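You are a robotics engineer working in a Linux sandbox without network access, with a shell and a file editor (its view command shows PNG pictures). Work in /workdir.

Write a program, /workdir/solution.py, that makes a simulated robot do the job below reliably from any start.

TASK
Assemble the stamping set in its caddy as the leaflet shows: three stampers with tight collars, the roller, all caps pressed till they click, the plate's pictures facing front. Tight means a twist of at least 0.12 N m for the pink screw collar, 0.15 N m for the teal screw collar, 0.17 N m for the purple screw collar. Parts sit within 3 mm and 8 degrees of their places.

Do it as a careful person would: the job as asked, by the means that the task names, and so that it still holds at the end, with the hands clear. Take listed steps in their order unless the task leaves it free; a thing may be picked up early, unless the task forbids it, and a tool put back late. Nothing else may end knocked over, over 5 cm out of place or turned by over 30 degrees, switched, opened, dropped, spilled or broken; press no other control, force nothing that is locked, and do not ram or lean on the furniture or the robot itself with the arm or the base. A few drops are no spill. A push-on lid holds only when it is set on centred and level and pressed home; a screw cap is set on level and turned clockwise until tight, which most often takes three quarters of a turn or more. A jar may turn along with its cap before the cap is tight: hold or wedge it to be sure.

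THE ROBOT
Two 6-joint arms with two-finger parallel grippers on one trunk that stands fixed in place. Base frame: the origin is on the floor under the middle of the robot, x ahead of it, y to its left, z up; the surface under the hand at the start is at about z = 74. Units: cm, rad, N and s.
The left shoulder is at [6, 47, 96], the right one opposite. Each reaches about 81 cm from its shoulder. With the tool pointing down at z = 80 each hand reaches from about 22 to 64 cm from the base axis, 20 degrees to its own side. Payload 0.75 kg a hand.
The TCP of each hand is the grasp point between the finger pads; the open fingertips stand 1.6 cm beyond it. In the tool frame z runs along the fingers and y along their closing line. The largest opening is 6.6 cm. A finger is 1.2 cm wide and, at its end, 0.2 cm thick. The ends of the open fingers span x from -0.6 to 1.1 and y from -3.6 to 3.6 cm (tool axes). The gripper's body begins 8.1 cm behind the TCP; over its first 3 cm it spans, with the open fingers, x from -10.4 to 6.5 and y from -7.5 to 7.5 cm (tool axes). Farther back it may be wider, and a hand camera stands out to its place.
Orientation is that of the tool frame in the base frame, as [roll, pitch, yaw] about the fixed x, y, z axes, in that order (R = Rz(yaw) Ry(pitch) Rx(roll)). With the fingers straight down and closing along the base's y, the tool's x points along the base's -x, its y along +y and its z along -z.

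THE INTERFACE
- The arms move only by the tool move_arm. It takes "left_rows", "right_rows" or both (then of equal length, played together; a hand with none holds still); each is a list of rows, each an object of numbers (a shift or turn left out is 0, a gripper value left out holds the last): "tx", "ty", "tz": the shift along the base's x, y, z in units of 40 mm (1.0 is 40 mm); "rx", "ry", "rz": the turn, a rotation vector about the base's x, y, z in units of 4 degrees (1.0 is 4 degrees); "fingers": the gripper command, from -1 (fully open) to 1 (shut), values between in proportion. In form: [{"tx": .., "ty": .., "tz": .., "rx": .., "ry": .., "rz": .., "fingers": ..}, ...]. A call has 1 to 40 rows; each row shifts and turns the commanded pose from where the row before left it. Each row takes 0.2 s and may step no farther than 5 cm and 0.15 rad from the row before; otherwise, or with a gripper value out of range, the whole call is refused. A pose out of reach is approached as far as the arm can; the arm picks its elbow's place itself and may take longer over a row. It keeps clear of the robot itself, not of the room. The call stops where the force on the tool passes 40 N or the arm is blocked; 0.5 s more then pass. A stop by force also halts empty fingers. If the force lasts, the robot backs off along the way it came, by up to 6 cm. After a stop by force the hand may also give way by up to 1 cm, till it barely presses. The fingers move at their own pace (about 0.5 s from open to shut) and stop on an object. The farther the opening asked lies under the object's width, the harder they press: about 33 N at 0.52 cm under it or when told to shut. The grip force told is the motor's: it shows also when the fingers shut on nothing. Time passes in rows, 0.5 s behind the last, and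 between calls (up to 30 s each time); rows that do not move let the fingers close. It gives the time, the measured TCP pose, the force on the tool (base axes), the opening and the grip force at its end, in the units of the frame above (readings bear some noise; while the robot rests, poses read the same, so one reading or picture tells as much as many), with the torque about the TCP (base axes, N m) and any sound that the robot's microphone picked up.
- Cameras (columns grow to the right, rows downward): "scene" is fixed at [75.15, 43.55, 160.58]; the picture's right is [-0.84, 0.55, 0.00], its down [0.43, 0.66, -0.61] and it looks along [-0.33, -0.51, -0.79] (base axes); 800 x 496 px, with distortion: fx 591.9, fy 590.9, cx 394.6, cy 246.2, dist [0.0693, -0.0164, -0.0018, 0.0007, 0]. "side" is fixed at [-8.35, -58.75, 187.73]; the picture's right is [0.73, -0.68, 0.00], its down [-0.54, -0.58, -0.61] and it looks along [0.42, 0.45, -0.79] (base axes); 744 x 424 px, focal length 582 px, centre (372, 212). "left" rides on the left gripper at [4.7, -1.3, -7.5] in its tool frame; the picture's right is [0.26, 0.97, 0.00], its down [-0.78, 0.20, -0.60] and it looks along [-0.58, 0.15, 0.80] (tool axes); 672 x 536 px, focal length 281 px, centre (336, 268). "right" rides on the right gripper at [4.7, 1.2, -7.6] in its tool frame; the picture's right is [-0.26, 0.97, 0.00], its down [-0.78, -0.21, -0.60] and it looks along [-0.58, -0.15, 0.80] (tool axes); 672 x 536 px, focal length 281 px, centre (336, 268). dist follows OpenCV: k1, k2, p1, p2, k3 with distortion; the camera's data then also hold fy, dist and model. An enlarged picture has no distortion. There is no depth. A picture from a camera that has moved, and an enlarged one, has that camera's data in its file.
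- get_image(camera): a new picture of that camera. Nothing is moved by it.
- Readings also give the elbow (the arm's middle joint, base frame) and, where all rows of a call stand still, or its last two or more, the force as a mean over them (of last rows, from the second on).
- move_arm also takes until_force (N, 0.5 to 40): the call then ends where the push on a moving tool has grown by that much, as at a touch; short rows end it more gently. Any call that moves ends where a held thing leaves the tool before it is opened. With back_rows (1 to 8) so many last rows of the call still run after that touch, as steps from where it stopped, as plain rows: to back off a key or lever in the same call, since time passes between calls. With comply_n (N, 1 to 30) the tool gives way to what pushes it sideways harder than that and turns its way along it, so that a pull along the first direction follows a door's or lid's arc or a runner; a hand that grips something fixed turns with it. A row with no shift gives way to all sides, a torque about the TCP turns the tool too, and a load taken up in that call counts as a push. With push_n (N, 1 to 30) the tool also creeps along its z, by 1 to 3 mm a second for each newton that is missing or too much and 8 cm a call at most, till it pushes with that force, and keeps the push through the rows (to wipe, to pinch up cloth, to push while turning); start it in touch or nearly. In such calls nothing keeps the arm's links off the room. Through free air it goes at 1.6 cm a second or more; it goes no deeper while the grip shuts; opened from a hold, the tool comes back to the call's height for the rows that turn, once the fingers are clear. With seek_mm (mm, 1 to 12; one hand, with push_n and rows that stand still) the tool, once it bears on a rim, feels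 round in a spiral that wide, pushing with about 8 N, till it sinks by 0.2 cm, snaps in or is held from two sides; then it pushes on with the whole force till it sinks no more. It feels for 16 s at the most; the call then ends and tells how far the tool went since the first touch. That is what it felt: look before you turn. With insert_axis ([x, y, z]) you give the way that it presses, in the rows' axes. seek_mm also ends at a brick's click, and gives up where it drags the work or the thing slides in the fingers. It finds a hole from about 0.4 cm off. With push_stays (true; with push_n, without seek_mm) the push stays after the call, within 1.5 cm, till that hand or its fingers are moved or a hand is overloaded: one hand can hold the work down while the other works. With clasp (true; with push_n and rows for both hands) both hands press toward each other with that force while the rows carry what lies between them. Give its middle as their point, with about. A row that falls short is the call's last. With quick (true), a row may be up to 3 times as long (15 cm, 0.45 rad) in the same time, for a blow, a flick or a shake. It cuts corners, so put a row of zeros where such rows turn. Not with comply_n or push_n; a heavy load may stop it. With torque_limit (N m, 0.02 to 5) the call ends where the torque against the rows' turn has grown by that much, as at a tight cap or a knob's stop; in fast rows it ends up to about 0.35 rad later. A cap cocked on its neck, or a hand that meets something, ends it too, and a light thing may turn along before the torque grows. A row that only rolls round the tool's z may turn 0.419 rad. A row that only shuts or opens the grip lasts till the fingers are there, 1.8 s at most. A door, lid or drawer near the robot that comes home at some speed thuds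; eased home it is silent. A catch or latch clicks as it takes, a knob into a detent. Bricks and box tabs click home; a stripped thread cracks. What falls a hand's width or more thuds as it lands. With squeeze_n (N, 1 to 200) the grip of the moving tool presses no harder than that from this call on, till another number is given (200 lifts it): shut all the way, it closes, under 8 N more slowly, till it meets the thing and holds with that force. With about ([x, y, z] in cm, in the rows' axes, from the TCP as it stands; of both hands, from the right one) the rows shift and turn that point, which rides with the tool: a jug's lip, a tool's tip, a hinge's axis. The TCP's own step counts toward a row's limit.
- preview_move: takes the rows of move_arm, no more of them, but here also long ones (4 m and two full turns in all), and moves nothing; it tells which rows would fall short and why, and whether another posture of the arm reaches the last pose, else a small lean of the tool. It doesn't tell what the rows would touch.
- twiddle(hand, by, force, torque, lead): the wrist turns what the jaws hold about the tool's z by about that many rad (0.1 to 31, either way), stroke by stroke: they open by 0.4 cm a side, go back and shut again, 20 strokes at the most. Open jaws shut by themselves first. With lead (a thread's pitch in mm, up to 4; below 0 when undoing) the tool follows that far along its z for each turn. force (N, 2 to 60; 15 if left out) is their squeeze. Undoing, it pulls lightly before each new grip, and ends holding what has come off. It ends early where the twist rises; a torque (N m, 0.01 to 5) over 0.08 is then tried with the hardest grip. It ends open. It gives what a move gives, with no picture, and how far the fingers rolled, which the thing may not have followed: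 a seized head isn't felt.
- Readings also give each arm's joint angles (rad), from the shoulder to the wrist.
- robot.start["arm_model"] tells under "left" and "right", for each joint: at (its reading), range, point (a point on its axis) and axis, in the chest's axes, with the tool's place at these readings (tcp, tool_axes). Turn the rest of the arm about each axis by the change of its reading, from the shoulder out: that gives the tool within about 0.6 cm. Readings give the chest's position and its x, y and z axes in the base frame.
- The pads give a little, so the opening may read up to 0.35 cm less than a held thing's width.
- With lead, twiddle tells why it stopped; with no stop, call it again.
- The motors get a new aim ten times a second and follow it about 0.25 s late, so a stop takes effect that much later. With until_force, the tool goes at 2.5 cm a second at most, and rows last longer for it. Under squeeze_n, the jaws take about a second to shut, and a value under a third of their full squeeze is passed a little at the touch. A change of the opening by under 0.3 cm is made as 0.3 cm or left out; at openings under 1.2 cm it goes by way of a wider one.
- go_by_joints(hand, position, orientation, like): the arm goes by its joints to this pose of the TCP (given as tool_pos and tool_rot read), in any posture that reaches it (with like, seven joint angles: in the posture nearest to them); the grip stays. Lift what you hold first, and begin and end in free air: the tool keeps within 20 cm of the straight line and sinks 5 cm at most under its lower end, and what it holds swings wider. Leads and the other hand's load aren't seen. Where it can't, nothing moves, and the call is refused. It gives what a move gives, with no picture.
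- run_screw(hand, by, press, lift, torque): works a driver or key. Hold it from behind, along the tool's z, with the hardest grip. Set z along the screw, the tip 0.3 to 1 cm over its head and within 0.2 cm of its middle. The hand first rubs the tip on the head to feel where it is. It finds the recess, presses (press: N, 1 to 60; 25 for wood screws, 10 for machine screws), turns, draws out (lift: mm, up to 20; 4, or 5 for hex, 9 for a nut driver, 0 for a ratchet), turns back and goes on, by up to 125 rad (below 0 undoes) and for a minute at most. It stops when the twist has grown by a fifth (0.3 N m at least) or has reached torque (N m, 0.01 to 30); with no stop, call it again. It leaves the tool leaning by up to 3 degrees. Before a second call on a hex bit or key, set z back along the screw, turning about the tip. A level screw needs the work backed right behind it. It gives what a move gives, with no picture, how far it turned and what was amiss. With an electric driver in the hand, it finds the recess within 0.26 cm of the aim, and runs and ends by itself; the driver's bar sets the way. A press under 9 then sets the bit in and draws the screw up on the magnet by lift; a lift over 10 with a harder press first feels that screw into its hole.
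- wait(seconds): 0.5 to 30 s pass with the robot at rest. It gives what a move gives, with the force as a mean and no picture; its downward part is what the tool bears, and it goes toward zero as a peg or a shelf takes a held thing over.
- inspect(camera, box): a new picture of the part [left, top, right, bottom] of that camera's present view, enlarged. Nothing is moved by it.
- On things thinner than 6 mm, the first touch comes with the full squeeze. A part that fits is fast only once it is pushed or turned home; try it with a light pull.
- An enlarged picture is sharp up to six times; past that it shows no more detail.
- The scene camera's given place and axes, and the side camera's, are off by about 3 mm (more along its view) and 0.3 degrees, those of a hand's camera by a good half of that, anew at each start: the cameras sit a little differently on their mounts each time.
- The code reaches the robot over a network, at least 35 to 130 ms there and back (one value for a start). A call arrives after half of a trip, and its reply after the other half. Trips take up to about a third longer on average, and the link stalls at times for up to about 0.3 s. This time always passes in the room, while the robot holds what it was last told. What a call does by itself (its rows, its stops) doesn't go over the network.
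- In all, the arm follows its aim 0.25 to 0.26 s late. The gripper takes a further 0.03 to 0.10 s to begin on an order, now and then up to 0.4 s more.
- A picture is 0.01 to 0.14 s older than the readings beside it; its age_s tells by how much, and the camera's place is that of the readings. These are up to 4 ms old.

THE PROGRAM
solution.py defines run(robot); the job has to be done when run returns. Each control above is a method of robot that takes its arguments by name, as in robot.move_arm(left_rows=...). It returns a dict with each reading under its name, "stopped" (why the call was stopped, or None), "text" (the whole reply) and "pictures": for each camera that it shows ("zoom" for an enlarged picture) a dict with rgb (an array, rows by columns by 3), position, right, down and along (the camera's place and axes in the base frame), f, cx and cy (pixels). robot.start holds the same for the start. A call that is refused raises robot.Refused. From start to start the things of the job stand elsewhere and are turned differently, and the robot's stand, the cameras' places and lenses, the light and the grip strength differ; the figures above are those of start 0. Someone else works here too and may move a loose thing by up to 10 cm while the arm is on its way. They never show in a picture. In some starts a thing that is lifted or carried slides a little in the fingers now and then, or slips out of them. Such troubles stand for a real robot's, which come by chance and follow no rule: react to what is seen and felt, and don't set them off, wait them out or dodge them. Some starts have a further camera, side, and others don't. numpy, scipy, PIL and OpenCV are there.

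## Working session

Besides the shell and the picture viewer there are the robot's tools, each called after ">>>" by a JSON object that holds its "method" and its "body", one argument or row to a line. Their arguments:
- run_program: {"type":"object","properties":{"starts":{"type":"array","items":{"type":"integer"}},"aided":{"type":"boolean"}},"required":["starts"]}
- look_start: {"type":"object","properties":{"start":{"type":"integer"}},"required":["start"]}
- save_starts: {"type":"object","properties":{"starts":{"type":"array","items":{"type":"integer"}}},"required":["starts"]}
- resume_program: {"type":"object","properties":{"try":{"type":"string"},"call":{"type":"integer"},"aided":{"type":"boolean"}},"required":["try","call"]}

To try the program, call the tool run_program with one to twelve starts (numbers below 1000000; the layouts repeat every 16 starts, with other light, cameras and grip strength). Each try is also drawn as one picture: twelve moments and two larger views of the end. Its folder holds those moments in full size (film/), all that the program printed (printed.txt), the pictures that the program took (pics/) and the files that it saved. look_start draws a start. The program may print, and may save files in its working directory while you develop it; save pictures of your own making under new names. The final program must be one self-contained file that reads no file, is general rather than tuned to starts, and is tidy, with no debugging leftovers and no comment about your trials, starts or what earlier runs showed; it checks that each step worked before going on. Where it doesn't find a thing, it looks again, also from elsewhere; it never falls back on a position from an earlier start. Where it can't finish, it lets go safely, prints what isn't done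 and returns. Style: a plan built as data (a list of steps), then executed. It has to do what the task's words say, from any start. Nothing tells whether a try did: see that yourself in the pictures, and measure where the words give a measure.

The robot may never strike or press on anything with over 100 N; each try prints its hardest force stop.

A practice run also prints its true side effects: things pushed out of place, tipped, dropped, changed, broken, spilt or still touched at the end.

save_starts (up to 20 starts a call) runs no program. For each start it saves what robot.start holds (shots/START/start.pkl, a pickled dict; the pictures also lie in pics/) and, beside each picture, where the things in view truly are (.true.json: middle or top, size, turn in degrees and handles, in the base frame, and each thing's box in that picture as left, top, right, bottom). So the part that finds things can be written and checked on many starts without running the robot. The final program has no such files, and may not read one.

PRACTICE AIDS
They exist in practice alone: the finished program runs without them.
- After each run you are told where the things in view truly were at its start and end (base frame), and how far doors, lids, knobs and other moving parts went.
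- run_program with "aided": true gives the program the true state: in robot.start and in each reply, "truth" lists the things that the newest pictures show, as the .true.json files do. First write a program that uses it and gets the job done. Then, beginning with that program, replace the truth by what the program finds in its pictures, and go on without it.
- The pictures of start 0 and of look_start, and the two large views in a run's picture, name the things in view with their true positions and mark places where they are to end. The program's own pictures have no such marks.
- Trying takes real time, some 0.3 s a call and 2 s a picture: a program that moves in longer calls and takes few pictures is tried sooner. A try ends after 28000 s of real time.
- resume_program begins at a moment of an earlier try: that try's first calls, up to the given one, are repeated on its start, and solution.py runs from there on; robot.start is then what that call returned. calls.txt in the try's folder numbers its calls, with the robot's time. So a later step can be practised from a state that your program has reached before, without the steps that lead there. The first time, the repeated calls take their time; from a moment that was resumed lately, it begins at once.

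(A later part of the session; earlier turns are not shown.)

View /workdir/runs/054_start2011/film.png

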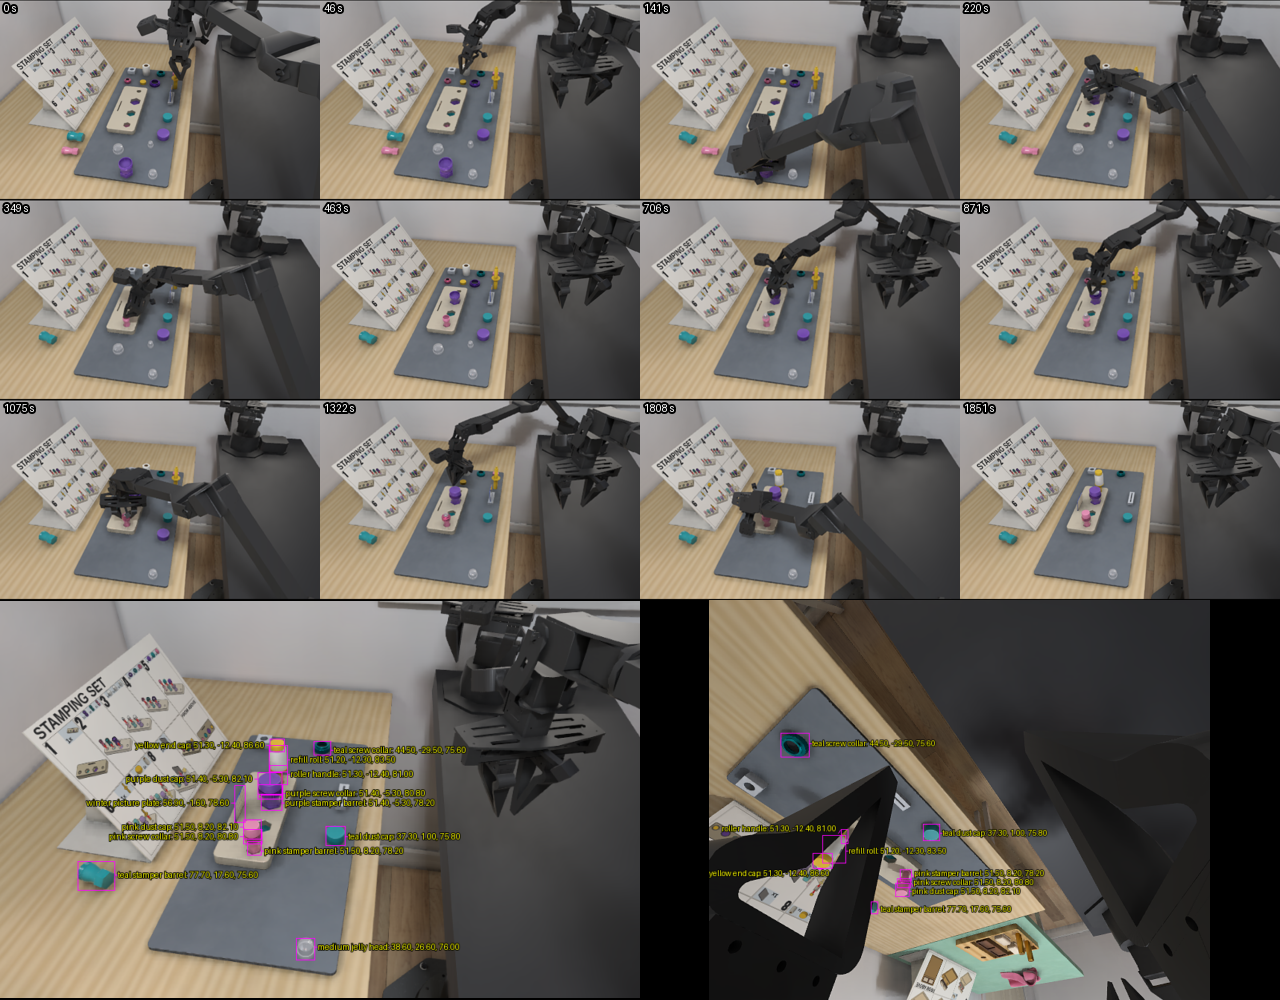

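View /workdir/runs/054_start2006/film.png

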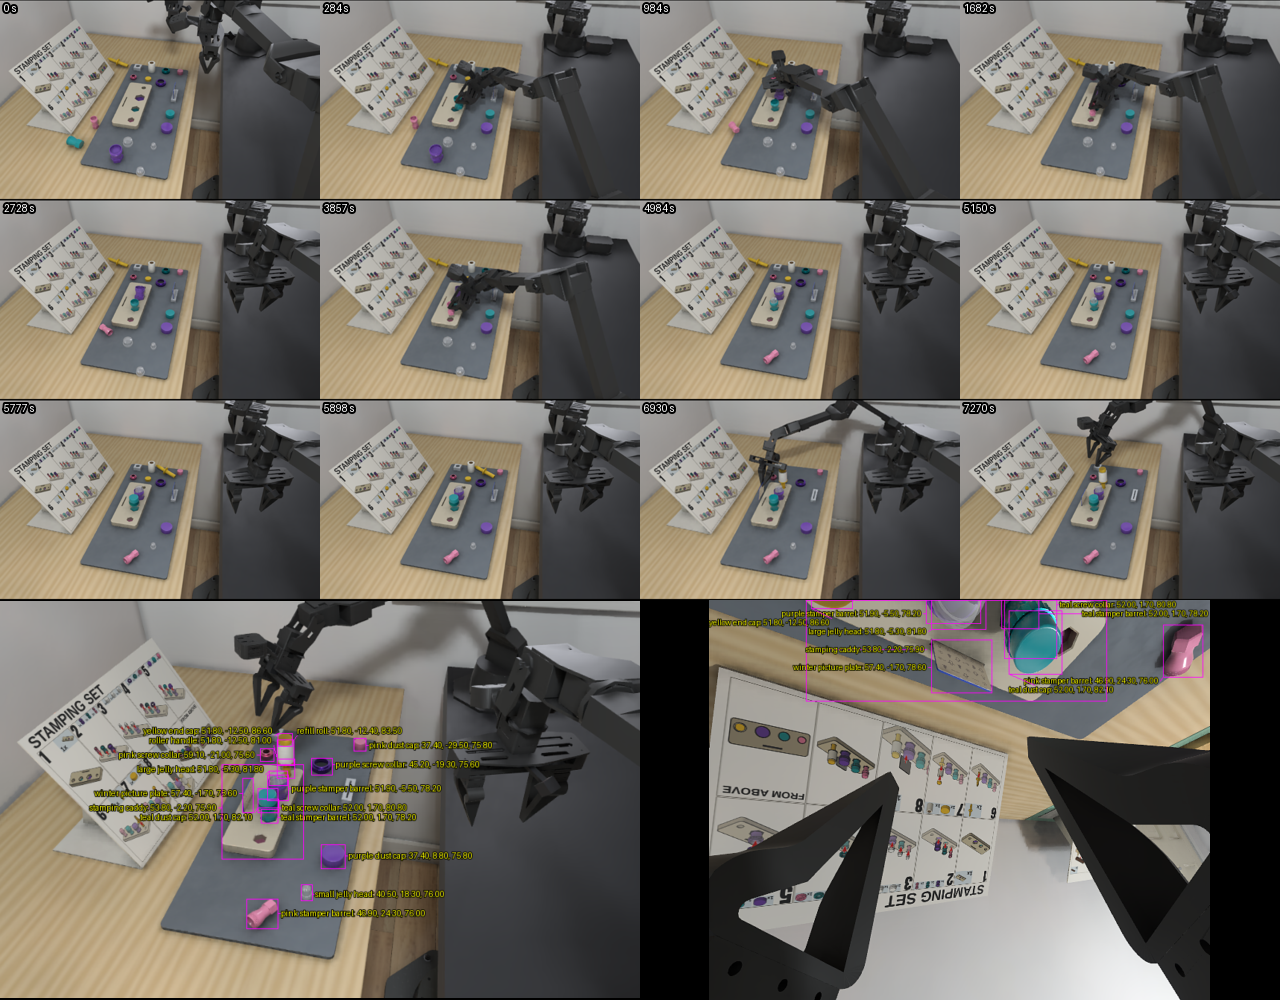

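```bash
cd /workdir; wc -l src/*; cat src/70_work.py
```

```text
   105 src/10_geometry.py
   130 src/20_arm.py
   291 src/30_view.py
   177 src/35_caddy.py
   181 src/40_parts.py
   126 src/45_scene.py
   338 src/46_find.py
   237 src/50_hand.py
   268 src/55_planner.py
   276 src/60_rig.py
   593 src/70_work.py
  2722 total
# ---------------------------------------------------------------- the plan

@dataclass(frozen=True)
class Step:
    """What to do with a part of a unit; within a stage, the units may go in any order.

    The part's foot is to be at the seat, in the caddy's frame; it first meets its base (or the caddy)
    higher by entry. Twist is the least that counts as tight, in N m.
    """
    stage: int
    unit: str
    action: str
    part: str
    base: str = None
    seat: tuple = (0, 0, 0)
    entry: float = 0.0
    twist: float = 0.0

    def __str__(self):
        return f"{self.action.replace('_', ' ')} the {self.part}"


STAMPERS = {'purple': 0.17, 'teal': 0.15, 'pink': 0.12}
THREAD_PITCH, THREAD_LENGTH = 0.2, 0.55
PLAN = [
    *(Step(1, colour, 'put', f'{colour} barrel', None, (*SOCKETS[colour], -1.6), 1.6) for colour in STAMPERS),
    *(Step(2, colour, 'put', f'{colour} jelly', f'{colour} barrel', (*SOCKETS[colour], 2.8), 0.8) for colour in STAMPERS),
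    *(step for colour, twist in STAMPERS.items() for step in (
        Step(3, colour, 'put', f'{colour} collar', f'{colour} barrel', (*SOCKETS[colour], 2.8 + THREAD_LENGTH), 0.85),
        Step(3, colour, 'tighten', f'{colour} collar', f'{colour} barrel', (*SOCKETS[colour], 2.8), twist=twist))),
    *(step for colour in STAMPERS for step in (
        Step(4, colour, 'put', f'{colour} cap', f'{colour} collar', (*SOCKETS[colour], 4.08), 0.9),
        Step(4, colour, 'press', f'{colour} cap', f'{colour} collar', (*SOCKETS[colour], 3.91)))),
    Step(5, 'roller', 'put', 'handle', None, (*SOCKETS['yellow'], -2.0), 2.0),
    Step(6, 'roller', 'put', 'roll', 'handle', (*SOCKETS['yellow'], 3.9), 5.7),
    Step(6, 'roller', 'put', 'end cap', 'handle', (*SOCKETS['yellow'], 9.0), 0.6),
    Step(6, 'roller', 'press', 'end cap', 'handle', (*SOCKETS['yellow'], 8.9)),
    Step(7, 'plate', 'put', 'plate', None, (*SLOT_MIDDLE, -SLOT_DEPTH), SLOT_DEPTH),
    Step(7, 'plate', 'push_home', 'plate', None, (*SLOT_MIDDLE, -SLOT_DEPTH)),
]
MOST_TRIES, MOST_SLIDE = 9, 0.7
SQUEEZES = {'jelly': 15, 'cap': 20, 'roll': 20}
PRESSING_FORCES = (8, 14, 19, 24, 28, 32)
# The height over its seat from which a part that is let go settles by itself.
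SETTLES_FROM = {'barrel': 1.25, 'jelly': 0.5, 'collar': 0.65, 'cap': 0.32, 'roll': 1.0, 'plate': 0.6}
# The plate is drawn this far toward the hand's shoulder as it enters its slot.
PLATE_SWEEP = 0.45
# It is guided home between fingers this far apart, once it is this deep in the slot.
GUIDING_GAP, GUIDED_FROM = 0.6, 0.65
# Where to aim, try by try: beyond the seat as the hand's camera sees it, to its left, and a barrel's spin.
CORRECTIONS = ((0, 0, 0), (-0.1, 0, 0), (0.14, 0, 0), (0, 0.14, 0.1), (0, -0.14, -0.1), (-0.22, 0, 0), (0.28, 0, 0),
               (0, 0, 0.5))


# ---------------------------------------------------------------- the work

class Assembler(Rig):
    """Carries out the steps."""

    def __init__(self, robot):
        super().__init__(robot)
        self.done, self.tries = set(), Counter()
        self.turned, self.fast, self.misfits = {}, set(), set()

    def stack(self, spot, but=None):
        return tuple(part for part in self.scene.standing([but]) if part.placed and norm((part.middle - spot)[:2]) < 2)

    def seat_of(self, step):
        return self.scene.caddy @ shift(step.seat)

    def seats_for(self, step):
        """The ways to set a part in. Far away, the plate is set in a little, leaning toward the robot, and slides home."""
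        seat = self.seat_of(step)
        seats = [Place(seat, step.entry, self.stack(seat[:3, 3]), is_seat=True)]
        if step.part == 'plate':
            seats += [Place(leaning_in_slot(seat, lean, depth), depth, value=3 * (SLOT_DEPTH - depth), is_seat=True)
                      for lean, depth in ((2.5, 1.5), (5, 1.3), (7, 1.1), (8.5, 0.95))]
        return seats

    def sits(self, step):
        """Whether a part, as last seen, is in its seat. One that was screwed or clicked on is not taken off again."""
        part, seat = self.scene.parts[step.part], self.seat_of(step)
        if part in self.fast or self.turned.get(part, 0) > np.pi:
            return part.shape.alike(seat, part.pose)
        off, tilt = part.middle - part.shape.middle_at(seat), angle_between(part.pose[:3, 2], Z)
        most_tilt = rad(4 if step.action == 'press' else 8)
        return norm(off[:2]) < (0.6 if step.base else 0.45) and abs(off[2]) < 0.3 and tilt < most_tilt

    @staticmethod
    def grips(hand, grip):
        return -0.5 - abs(grip.skew) < hand.opening - grip.width < 0.35 + 4 * abs(grip.skew) and hand.opening > 0.04

    def check_grip(self, hand, grip):
        if not self.grips(hand, grip):
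            raise Trouble(f'the fingers are {hand.opening:.1f} cm apart and do not hold the part')

    @staticmethod
    def check_hold(hand, place):
        if place.is_seat and (hand.slide > MOST_SLIDE or hand.hold_in_doubt):
            raise Trouble(f'the {hand.part.name} has slid in the fingers')

    def let_go(self, hand, grip, rise):
        hand.relax()
        hand.set_fingers(opening_for(grip))
        hand.part = None
        hand.rise(rise)

    def approach(self, route):
        """Brings a hand over a loose part and measures it from there; gives the grasp."""
        part = route.part
        for attempt in range(5):
            grasp = route.choose_grasp()
            hand, seen = grasp.hand, part.pose
            self.travel(hand, lookout(grasp.tool, grasp.rise + 2))
            hand.set_fingers(opening_for(grasp.grip))
            self.locate(hand, part)
            if not part.shape.alike(seen, part.pose):
                continue
            better = route.choose_grasp()
            if better.hand is hand and norm(twist_to(hand.pose, better.tool)[3:]) < 0.5:
                grasp, seen = better, part.pose
            elif attempt < 2:
                continue
            hand.set_fingers(opening_for(grasp.grip))
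            hand.land(shift(grasp.rise * Z) @ grasp.tool, tolerance=0.12, tries=2)
            self.locate(hand, part)
            if part.shape.alike(seen, part.pose):
                return replace(grasp, tool=part.shape.carry_along(grasp.tool, seen, part.pose))
            hand.rise(2.0)
        raise Trouble(f'the {part.name} looks different each time')

    def pick(self, part, grasp, origin):
        """Takes up a part and measures how it sits in the fingers. A jelly is not to be held by its flange."""
        hand, grip = grasp.hand, grasp.grip
        for higher in (0.0, 0.3, 0.6):
            if higher:
                hand.set_fingers(opening_for(grip))
            self.come_down(hand, shift(higher * part.pose[:3, 2]) @ grasp.tool, grasp.rise)
            hand.set_fingers(0.0, SQUEEZES.get(part.shape.kind, FULL_SQUEEZE))
            if part.shape.kind != 'jelly' or not 0.02 < hand.opening - grip.width < 0.4:
                break
        self.check_grip(hand, grip)
        hold = inv(hand.pose) @ part.pose
        hand.part, hand.hold = part, shift(-(hold @ np.r_[0, grip.aside, grip.height, 1])[1] * Y) @ hold
        hand.bumped, part.tumbled = False, False
        self.fast.discard(part)
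        self.misfits.discard(part)
        self.turned.pop(part, None)
        self.measure_held(hand, self.look(hand), grounded=True)
        hand.glide(shift((origin.entry + 2.0) * Z) @ hand.pose, 0.6)
        self.check_grip(hand, grip)
        self.measure_held(hand, self.look(hand))

    def drag(self, part, grasp, move, pose):
        """Draws a part that is barely within reach over the ground, so that it cannot drop from so poor a grasp."""
        hand = grasp.hand
        self.come_down(hand, grasp.tool, grasp.rise)
        hand.set_fingers(0.0, SQUEEZES.get(part.shape.kind, FULL_SQUEEZE))
        self.check_grip(hand, grasp.grip)
        goal, part.tumbled = move @ hand.pose, True
        hand.rise(DRAG_HEIGHT)
        hand.glide(goal, 0.5)
        hand.rise(-DRAG_HEIGHT)
        part.pose = pose
        self.let_go(hand, grasp.grip, grasp.rise)

    @staticmethod
    def come_down(hand, tool, rise):
        """Brings the open fingers down round a part."""
        hand.land(shift(rise * Z) @ tool, tolerance=0.12, tries=2)
        hand.glide(shift(0.5 * Z) @ tool, 0.6)
        miss = apply(hand.pose, PAD[None])[0] - apply(tool, PAD[None])[0] - 0.5 * Z
        if miss[2] > 0.6:
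            raise Trouble('the fingers have met something on the way down')
        hand.glide(shift(-miss) @ tool, 0.3)

    def stray(self, view, part, height):
        """How far a placed part's axis is off at this height; where the caddy shows, small readings are noise."""
        sighting = self.finder.fit_standing(view, part, part.pose)
        on_axis = np.r_[part.pose[:2, 3], height]
        off = (apply(sighting.pose @ inv(part.pose), on_axis[None])[0] - on_axis) * [1, 1, 0]
        return off * (sighting.support > 0.45) * (ramp(norm(off), 0.2, 0.45) if view.registered else 1.0)

    def line_up(self, hand, place, aim, base):
        """Holds the part just over its place, as the hand's camera sees both; gives the goal, or None if it is not reached."""
        for attempt in range(6):
            view = self.look(hand)
            self.measure_held(hand, view)
            self.check_hold(hand, place)
            goal = shift(self.stray(view, base, aim[2, 3])) @ aim if base else aim
            over = shift((place.entry + 0.45) * Z) @ goal
            error = twist_to(over, hand.part.pose)
            loosely = 1 + 0.3 * attempt if place.entry else 5
            if attempt and norm(error[:2]) < 0.06 * loosely and abs(error[2]) < 0.2 * loosely and norm(error[3:]) < 0.03 * loosely:
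                return goal
            if attempt < 5:
                hand.land(over @ inv(hand.hold), hand.hold[:3, 3], tolerance=0.05 if place.entry else 0.3)
        return goal if norm(error[:2]) < 0.4 or not place.entry else None

    @staticmethod
    def lower(hand, goal, height, twist=0.0, push=0.0):
        """Lowers the held part in one smooth move, turning it clockwise; gives the height over its goal that it comes to."""
        top = (hand.pose_at(hand.intent) @ hand.hold)[2, 3] - goal[2, 3]
        heights, angles = np.linspace((top, 0), (height, twist), 7)[1:].T
        hand.follow(hand.joints_for(shift(heights[:, None] * Z) @ goal @ turn(Z, -angles) @ inv(hand.hold)), 0.3, 0.04, push)
        return (hand.pose @ hand.hold)[2, 3] - goal[2, 3]

    @staticmethod
    def yielded(hand, goal):
        """The goal, shifted to lie right under the held part."""
        return shift(((hand.pose @ hand.hold)[:3, 3] - goal[:3, 3]) * [1, 1, 0]) @ goal

    def room_to_turn(self, hand, pose):
        """How far the hand can turn the part that it holds clockwise from this pose."""
        angles, axis = rad(np.arange(5, 91, 5)), pose[:3, 3]
        tools = shift(axis) @ turn(Z, -angles) @ shift(-axis) @ pose @ inv(hand.hold)
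        costs = station_cost(self.scene, hand, tools, hand.opening + FINGER_ROOM, 3.0, self.stack(axis), hand.part)
        costs[(hand.model.solve(tools)[:, 1] > SUPPLE_SHOULDER) & (angles > rad(20))] = np.inf
        return max(angles[np.isfinite(np.cumsum(costs))], default=0.0)

    def insert(self, hand, place, goal):
        """Lowers the held part a little way in and, while it follows, on to its goal; gives its height over that.

        A collar is turned meanwhile, which lets it slip over the jelly. Once a part is in, the hand yields to its guide.
        """
        twist = 0.4 * self.room_to_turn(hand, goal) if place.is_seat and hand.part.shape.kind == 'collar' else 0.0
        most_lag = 0.35
        for height in (*np.arange(place.entry - 0.55, 0.2, -0.8), -0.1):
            reached = self.lower(hand, goal, height, twist)
            if twist and reached - height > most_lag and reached > SETTLES_FROM['collar']:
                hand.relax()
                return self.lower(hand, goal @ turn(Z, -twist), reached - 0.15, twist, push=8.0)
            if reached - height > most_lag:
                break
            goal = self.yielded(hand, goal) @ turn(Z, -twist)
            most_lag, twist = 0.5, 0.7 * twist
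        return reached

    def sweep_in(self, hand, place, goal, sweep):
        """Lowers the plate into its slot, drawing it along by the sweep lest it jam; gives its height over its goal."""
        self.lower(hand, goal, place.entry - 0.45)
        reached = self.lower(hand, shift(sweep) @ goal, place.entry - 1.0)
        if reached < place.entry - 0.6:
            reached = self.lower(hand, self.yielded(hand, goal), -0.1)
        return reached

    def guide_home(self, hand, step):
        """Lets the plate slide down its slot between the barely opened fingers, which stand it upright."""
        hand.relax()
        hand.set_fingers(GUIDING_GAP)
        seat, start = self.seat_of(step), hand.pose
        across = apply(inv(seat) @ start, PAD[None])[0, 0]
        for sway in (0.05, -0.15):
            hand.glide(shift((sway - across) * seat[:3, 0]) @ start, 0.2)

    def offer(self, route, step, grasp, places, correction):
        """Tries once to set the held part in the best of these places; gives that place, or None if the part is held up."""
        hand, part, (beyond, left, spin) = grasp.hand, route.part, correction
        place, goal = route.choose_place(hand, grasp.grip, places)
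        if place is None:
            place, goal = places[-1], grasp.tool @ hand.hold
            lowest = apply(np.array([place.pose, goal]), part.shape.points)[..., 2].min(1)
            goal = shift((lowest[0] - lowest[1]) * Z) @ goal
        self.check_hold(hand, place)
        tool = goal @ inv(hand.hold)
        self.travel(hand, shift((place.entry + 2.0) * Z) @ tool)
        ahead = unit((tool[:3, :3] @ (PAD - hand.model.mount[:3, 3])) * [1, 1, 0])
        slotting = place.is_seat and part.shape.kind == 'plate'
        sweep = slotting * PLATE_SWEEP * place.pose[:3, 1] * np.sign(place.pose[:3, 1] @ (hand.model.shoulder - goal[:3, 3]))
        aim = nudge(goal, np.r_[beyond * ahead + left * np.cross(Z, ahead) - sweep / 2, spin * Z * (part.shape.kind == 'barrel')])
        goal = self.line_up(hand, place, aim, self.scene.parts.get(step.base) if place.is_seat else None)
        if goal is None:
            return None
        self.caddy_touched |= place.is_seat
        height = self.sweep_in(hand, place, goal, sweep) if slotting else self.insert(hand, place, goal)
        if slotting and place.entry - height > GUIDED_FROM:
            self.guide_home(hand, step)
            return place
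        if not slotting and (height < SETTLES_FROM.get(part.shape.kind, 0.3) or not place.entry):
            return place
        hand.bumped = True
        hand.relax()
        hand.glide(shift((place.entry + 1.5 - height) * Z) @ hand.pose, 0.6)
        return None

    def set_down(self, route, step, grasp, places):
        """Sets the held part down, aiming a little differently each time that it is held up; a second stop ends it."""
        hand, stopped_before = grasp.hand, False
        for correction in CORRECTIONS:
            self.check_grip(hand, grasp.grip)
            try:
                if place := self.offer(route, step, grasp, places, correction):
                    return place
            except Stopped:
                if stopped_before or not self.grips(hand, grasp.grip):
                    raise
                stopped_before = hand.bumped = True
                hand.rise(2.0)
            self.measure_held(hand, self.look(hand))
        raise Trouble(f'the {route.part.name} does not go in')

    def deliver(self, route, step, grasp, origin):
        """Sets the held part in its seat, or down for another grasp; if that fails, back where it came from."""
        hand, part = grasp.hand, route.part
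        places = [place for place in route.places if not place.is_seat or abs(grasp.grip.skew) < MOST_SKEW]
        try:
            place = self.set_down(route, step, grasp, places + [origin])
        except Trouble:
            if self.grips(hand, grasp.grip):
                hand.rise(2.0)
                self.set_down(route, step, grasp, [origin])
            raise
        part.pose, part.placed = hand.pose @ hand.hold, place.is_seat
        if place.is_seat and part.shape.kind == 'collar':
            self.start_thread(hand, part)
        self.let_go(hand, grasp.grip, route.rise(place, grasp.grip))

    def put(self, step):
        part = self.scene.parts[step.part]
        if part.placed:
            return
        if part.pose is None:
            raise Trouble(f'the {part.name} is not to be seen')
        route = Route(self.scene, self.hands, part, self.seats_for(step))
        for _ in range(7):
            grasp = self.approach(route)
            if self.sits(step) and part not in self.misfits:
                return self.count_as_placed(step)
            if dragging := route.choose_drag(grasp):
                self.drag(part, grasp, *dragging)
                continue
            origin = route.origin()
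            self.pick(part, grasp, origin)
            part.expect_at(self.seat_of(step))
            with self.listening(part):
                self.deliver(route, step, grasp, origin)
            if part.placed:
                return self.count_as_placed(step) if part.shape.kind == 'plate' else self.check_seated(grasp.hand, step)
        raise Trouble(f'the {part.name} could not be brought to its place')

    def clicked(self, since):
        return any('snap' in sound for sound in self.link.sounds[since:])

    @contextmanager
    def listening(self, part):
        """Counts a cap as fast if it clicks meanwhile, whatever else happens."""
        heard = len(self.link.sounds)
        try:
            yield
        finally:
            if part.shape.kind == 'cap' and self.clicked(heard):
                self.fast.add(part)

    def count_as_placed(self, step):
        part = self.scene.parts[step.part]
        part.pose, part.placed = make_pose(self.seat_of(step)[:3, 3], set_upright(part.pose)), True

    def inspect(self, step):
        """Takes a view of a seat from the front."""
        top = self.seat_of(step)[:3, 3] + SHAPES[step.part].height * Z
        hand, tool = choose_press(self.scene, self.hands, top + 2 * Z, self.stack(top), facing=1.5)
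        self.travel(hand, lookout(tool, 3.0))
        hand.set_fingers(FULL_OPENING)
        return self.look(hand)

    def measure_seated(self, view, step):
        """Measures a part that should stand in its seat; tells whether it shows there."""
        part = self.scene.parts[step.part]
        self.count_as_placed(step)
        sighting = self.finder.fit_berthed(view, part, part.pose)
        if sighting.support > 0.45:
            part.pose = sighting.pose
        return max(sighting.score, sighting.support) >= LEAST_SCORE

    def check_seated(self, hand, step):
        """Looks whether a part stands in its seat and, if it does not seem to, once more from the front."""
        part = self.scene.parts[step.part]
        self.count_as_placed(step)
        hand.glide(hand.pose_at(hand.intent) @ shift(-1.0 * Z))
        if not (self.measure_seated(self.look(hand), step) and self.sits(step)):
            self.count_as_placed(step)
            if not self.measure_seated(self.inspect(step), step):
                raise Trouble(f'the {part.name} does not show in its place')
            if not self.sits(step):
                self.undo(part)
                raise Trouble(f'the {part.name} does not sit right')
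        self.count_as_placed(step)

    def turn_about(self, hand, start, axis, angles):
        """Turns the hand clockwise from its start pose about the vertical through the axis, following the thread."""
        screwing = shift(axis - THREAD_PITCH * angles[:, None] / (2 * np.pi) * Z) @ turn(Z, -angles) @ shift(-axis)
        hand.follow(hand.joints_for(screwing @ start), 2.0, 0.1, push=2)

    def start_thread(self, hand, collar):
        """Gives a collar that has just been set on its first turn, as far as the hand has room."""
        self.turned[collar] = min(self.room_to_turn(hand, collar.pose), rad(45))
        self.turn_about(hand, hand.pose, collar.pose[:3, 3], np.linspace(0, self.turned[collar], 10)[1:])

    @staticmethod
    def resistance(hand):
        """The twist, in N m, that works against a clockwise turn."""
        return -hand.reading('moment') @ hand.pose[:3, 2]

    def stroke(self, hand, collar, axis, sweep, target):
        """Turns a gripped collar by up to the sweep, the slower the nearer the thread's end; tells whether it is tight."""
        start, angle, firm = hand.pose, 0.0, 0.0
        while angle < sweep - 0.01:
            turns = self.turned[collar] / (2 * np.pi)
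            step = min(rad(3 if firm else 45 if turns < 2.2 else 15 if turns < 2.8 else 7.5), sweep - angle)
            self.turn_about(hand, start, axis, np.linspace(angle, angle + step, 7)[1:])
            angle, self.turned[collar] = angle + step, self.turned[collar] + step
            resistance = self.resistance(hand)
            if resistance > target + (0.0 if firm else 0.15):
                return True
            firm = firm + step if resistance > 0.11 else 0.0
            if firm > rad(35) and resistance > 0.7 * target:
                return True
        return False

    def tighten(self, step):
        collar = self.scene.parts[step.part]
        if collar in self.fast:
            return
        self.turned.setdefault(collar, 0.0)
        grip, stack = Grip(0.7, 2 * collar.shape.radius), self.stack(collar.middle)
        axis = self.seat_of(step)[:3, 3]
        hand, first, sweep = choose_stroke(self.scene, self.hands, axis + (grip.height + 0.2) * Z, opening_for(grip), stack)
        self.travel(hand, lookout(first, 4.5))
        hand.set_fingers(opening_for(grip))
        self.look(hand)
        hand.land(shift(2.5 * Z) @ first, tolerance=0.12, tries=2)
        centring = self.stray(self.look(hand), collar, axis[2])
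        axis, first = axis + centring, shift(centring - 0.2 * Z) @ first
        for count in itertools.count():
            left = max(THREAD_LENGTH - THREAD_PITCH * self.turned[collar] / (2 * np.pi), 0)
            tool = shift(left * Z) @ first
            if count:
                back = shift(axis) @ turn(Z, np.linspace(-sweep, 0, 13)[1:]) @ shift(-axis) @ tool
                hand.follow(hand.joints_for(back))
            else:
                hand.glide(tool, 0.6)
            hand.restate()
            clockwise = np.r_[np.cross(-Z, tool[:3, 3] - axis), -Z] * rad(5)
            hand.land(tool, tolerance=0.15, tries=2, onward=clockwise)
            hand.set_fingers(0.0)
            self.check_grip(hand, grip)
            self.caddy_touched = True
            tight = self.stroke(hand, collar, axis, sweep, 2 * step.twist + 0.05)
            hand.relax()
            hand.set_fingers(opening_for(grip))
            collar.pose = make_pose(axis + left * Z, collar.pose[:3, :3])
            if tight:
                self.fast.add(collar)
                break
            if self.turned[collar] > 5 * 2 * np.pi:
                raise Trouble(f'the {collar.name} does not come tight')
        hand.rise(3.0)
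        self.check_seated(hand, step)

    def push_down(self, spot, point, forces, facing=0.0):
        """Pushes on a spot with this point of the shut fingers, harder and harder; gives the hand."""
        hand, tool = choose_press(self.scene, self.hands, spot, self.stack(spot), point, facing)
        heard = len(self.link.sounds)
        self.travel(hand, lookout(tool, 4.0))
        hand.set_fingers(0.0)
        self.look(hand)
        hand.land(shift(0.6 * Z) @ tool, point, tolerance=0.1, tries=3)
        self.caddy_touched = True
        hand.glide(shift(-0.15 * Z) @ tool, 0.3)
        with suppress(Stopped):
            for force in forces:
                if not self.clicked(heard) and norm(hand.reading('contact_force')) < 34:
                    hand.follow([hand.intent], 0.5, push=force)
        hand.follow([hand.intent], 0.8)
        hand.rise(2.5)
        hand.set_fingers(FULL_OPENING)
        return hand

    def press(self, step):
        """Presses a cap till it clicks; one that has clicked as it was set on is pressed home all the same."""
        cap = self.scene.parts[step.part]
        top = apply(cap.pose, cap.shape.height * Z[None])[0]
        with self.listening(cap):
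            hand = self.push_down(top, FINGERTIP, PRESSING_FORCES)
        if cap not in self.fast:
            self.undo(cap)
            self.misfits.add(cap)
            raise Trouble(f'the {cap.name} did not click')
        self.check_seated(hand, step)

    def push_home(self, step):
        """Measures the plate from near and far; while it is wedged in its slot, pushes its higher corner down."""
        plate, ends = self.scene.parts[step.part], np.array([-Y, Y])
        for force in (4, 6, 9, 12, None):
            views, seat = sum(self.overview(), []) + [self.inspect(step)], self.seat_of(step)
            sighting = self.finder.fit_wedged(views, plate, seat)
            plate.pose = sighting.pose
            heights = apply(plate.pose, 3 * ends)[:, 2] - seat[2, 3]
            if sighting.score < LEAST_SCORE or angle_between(plate.pose[:3, 2], Z) > rad(18):
                break
            if heights.max() < 0.3:
                return self.count_as_placed(step)
            if force:
                self.push_down(apply(plate.pose, 2.2 * ends + plate.shape.height * Z)[heights.argmax()], FINGER_END, [force], 0.5)
        self.undo(plate)
        raise Trouble('the plate does not go home')

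    def undo(self, part):
        """Counts a part as loose again, and the steps with it and those that build on it as open."""
        first, part.tumbled = next(step for step in PLAN if step.part == part.name), True
        for step in PLAN[PLAN.index(first):]:
            if step.unit == first.unit:
                self.done.discard(step)
                self.scene.parts[step.part].placed = False

    def back_off(self):
        """Opens the fingers and takes the hands clear."""
        for hand in self.hands:
            if hand.parked:
                continue
            if hand.part:
                hand.part.pose, hand.part.tumbled = hand.pose @ hand.hold, True
                hand.part = None
            hand.relax()
            hand.set_fingers(min(hand.opening + FINGER_ROOM, FULL_OPENING))
            hand.rise(5.0)
            self.park(hand)

    def review(self):
        """Finds the loose parts anew. A placed part that does not show counts as loose only if it is found elsewhere."""
        groups, missing = self.overview(), {}
        for name in dict.fromkeys(step.unit for step in PLAN):
            parts = [self.scene.parts[step.part] for step in PLAN if step.unit == name and step.action == 'put']
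            for part in reversed([part for part in parts if part.placed]):
                if self.finder.judge(sum(groups, []), part) > 0.3:
                    break
                missing[part], part.placed = part.pose, False
                part.expect_at(part.pose)
        self.survey(groups)
        strays = [part for part, pose in missing.items() if part.score > FAIR_SCORE and not part.shape.alike(pose, part.pose)]
        for part, pose in missing.items():
            if part not in strays:
                part.pose, part.placed = pose, True
        for part in strays:
            self.undo(part)

    def next_step(self):
        """The open step to take now: one that has failed waits for the others, and parts far away are fetched first."""
        def urgency(step):
            part = self.scene.parts[step.part]
            far = part.pose is not None and min(norm(part.middle - hand.model.shoulder) for hand in self.hands) > FAR_AWAY
            return step.stage, self.tries[step], step.action == 'put', not far

        firsts = {}
        for step in PLAN:
            if step not in self.done:
                firsts.setdefault(step.unit, step)
        return min((step for step in firsts.values() if self.tries[step] < MOST_TRIES), key=urgency, default=None)

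    def assemble(self):
        self.prepare()
        while step := self.next_step():
            self.tries[step] += 1
            try:
                getattr(self, step.action)(step)
                self.done.add(step)
                if self.next_step():
                    continue
            except SETBACKS as trouble:
                print(f'{step}: {trouble}')
            for recovery in (self.back_off, self.review):
                insist(recovery)


def insist(action):
    """Tries an action up to three times."""
    for _ in range(2):
        try:
            return action()
        except SETBACKS as trouble:
            print(trouble)
    return action()


def run(robot):
    assembler = Assembler(robot)
    try:
        assembler.assemble()
    except SETBACKS as trouble:
        print(f'giving up: {trouble}')
    for step in PLAN:
        if step not in assembler.done:
            print(f'not done: {step}')
```

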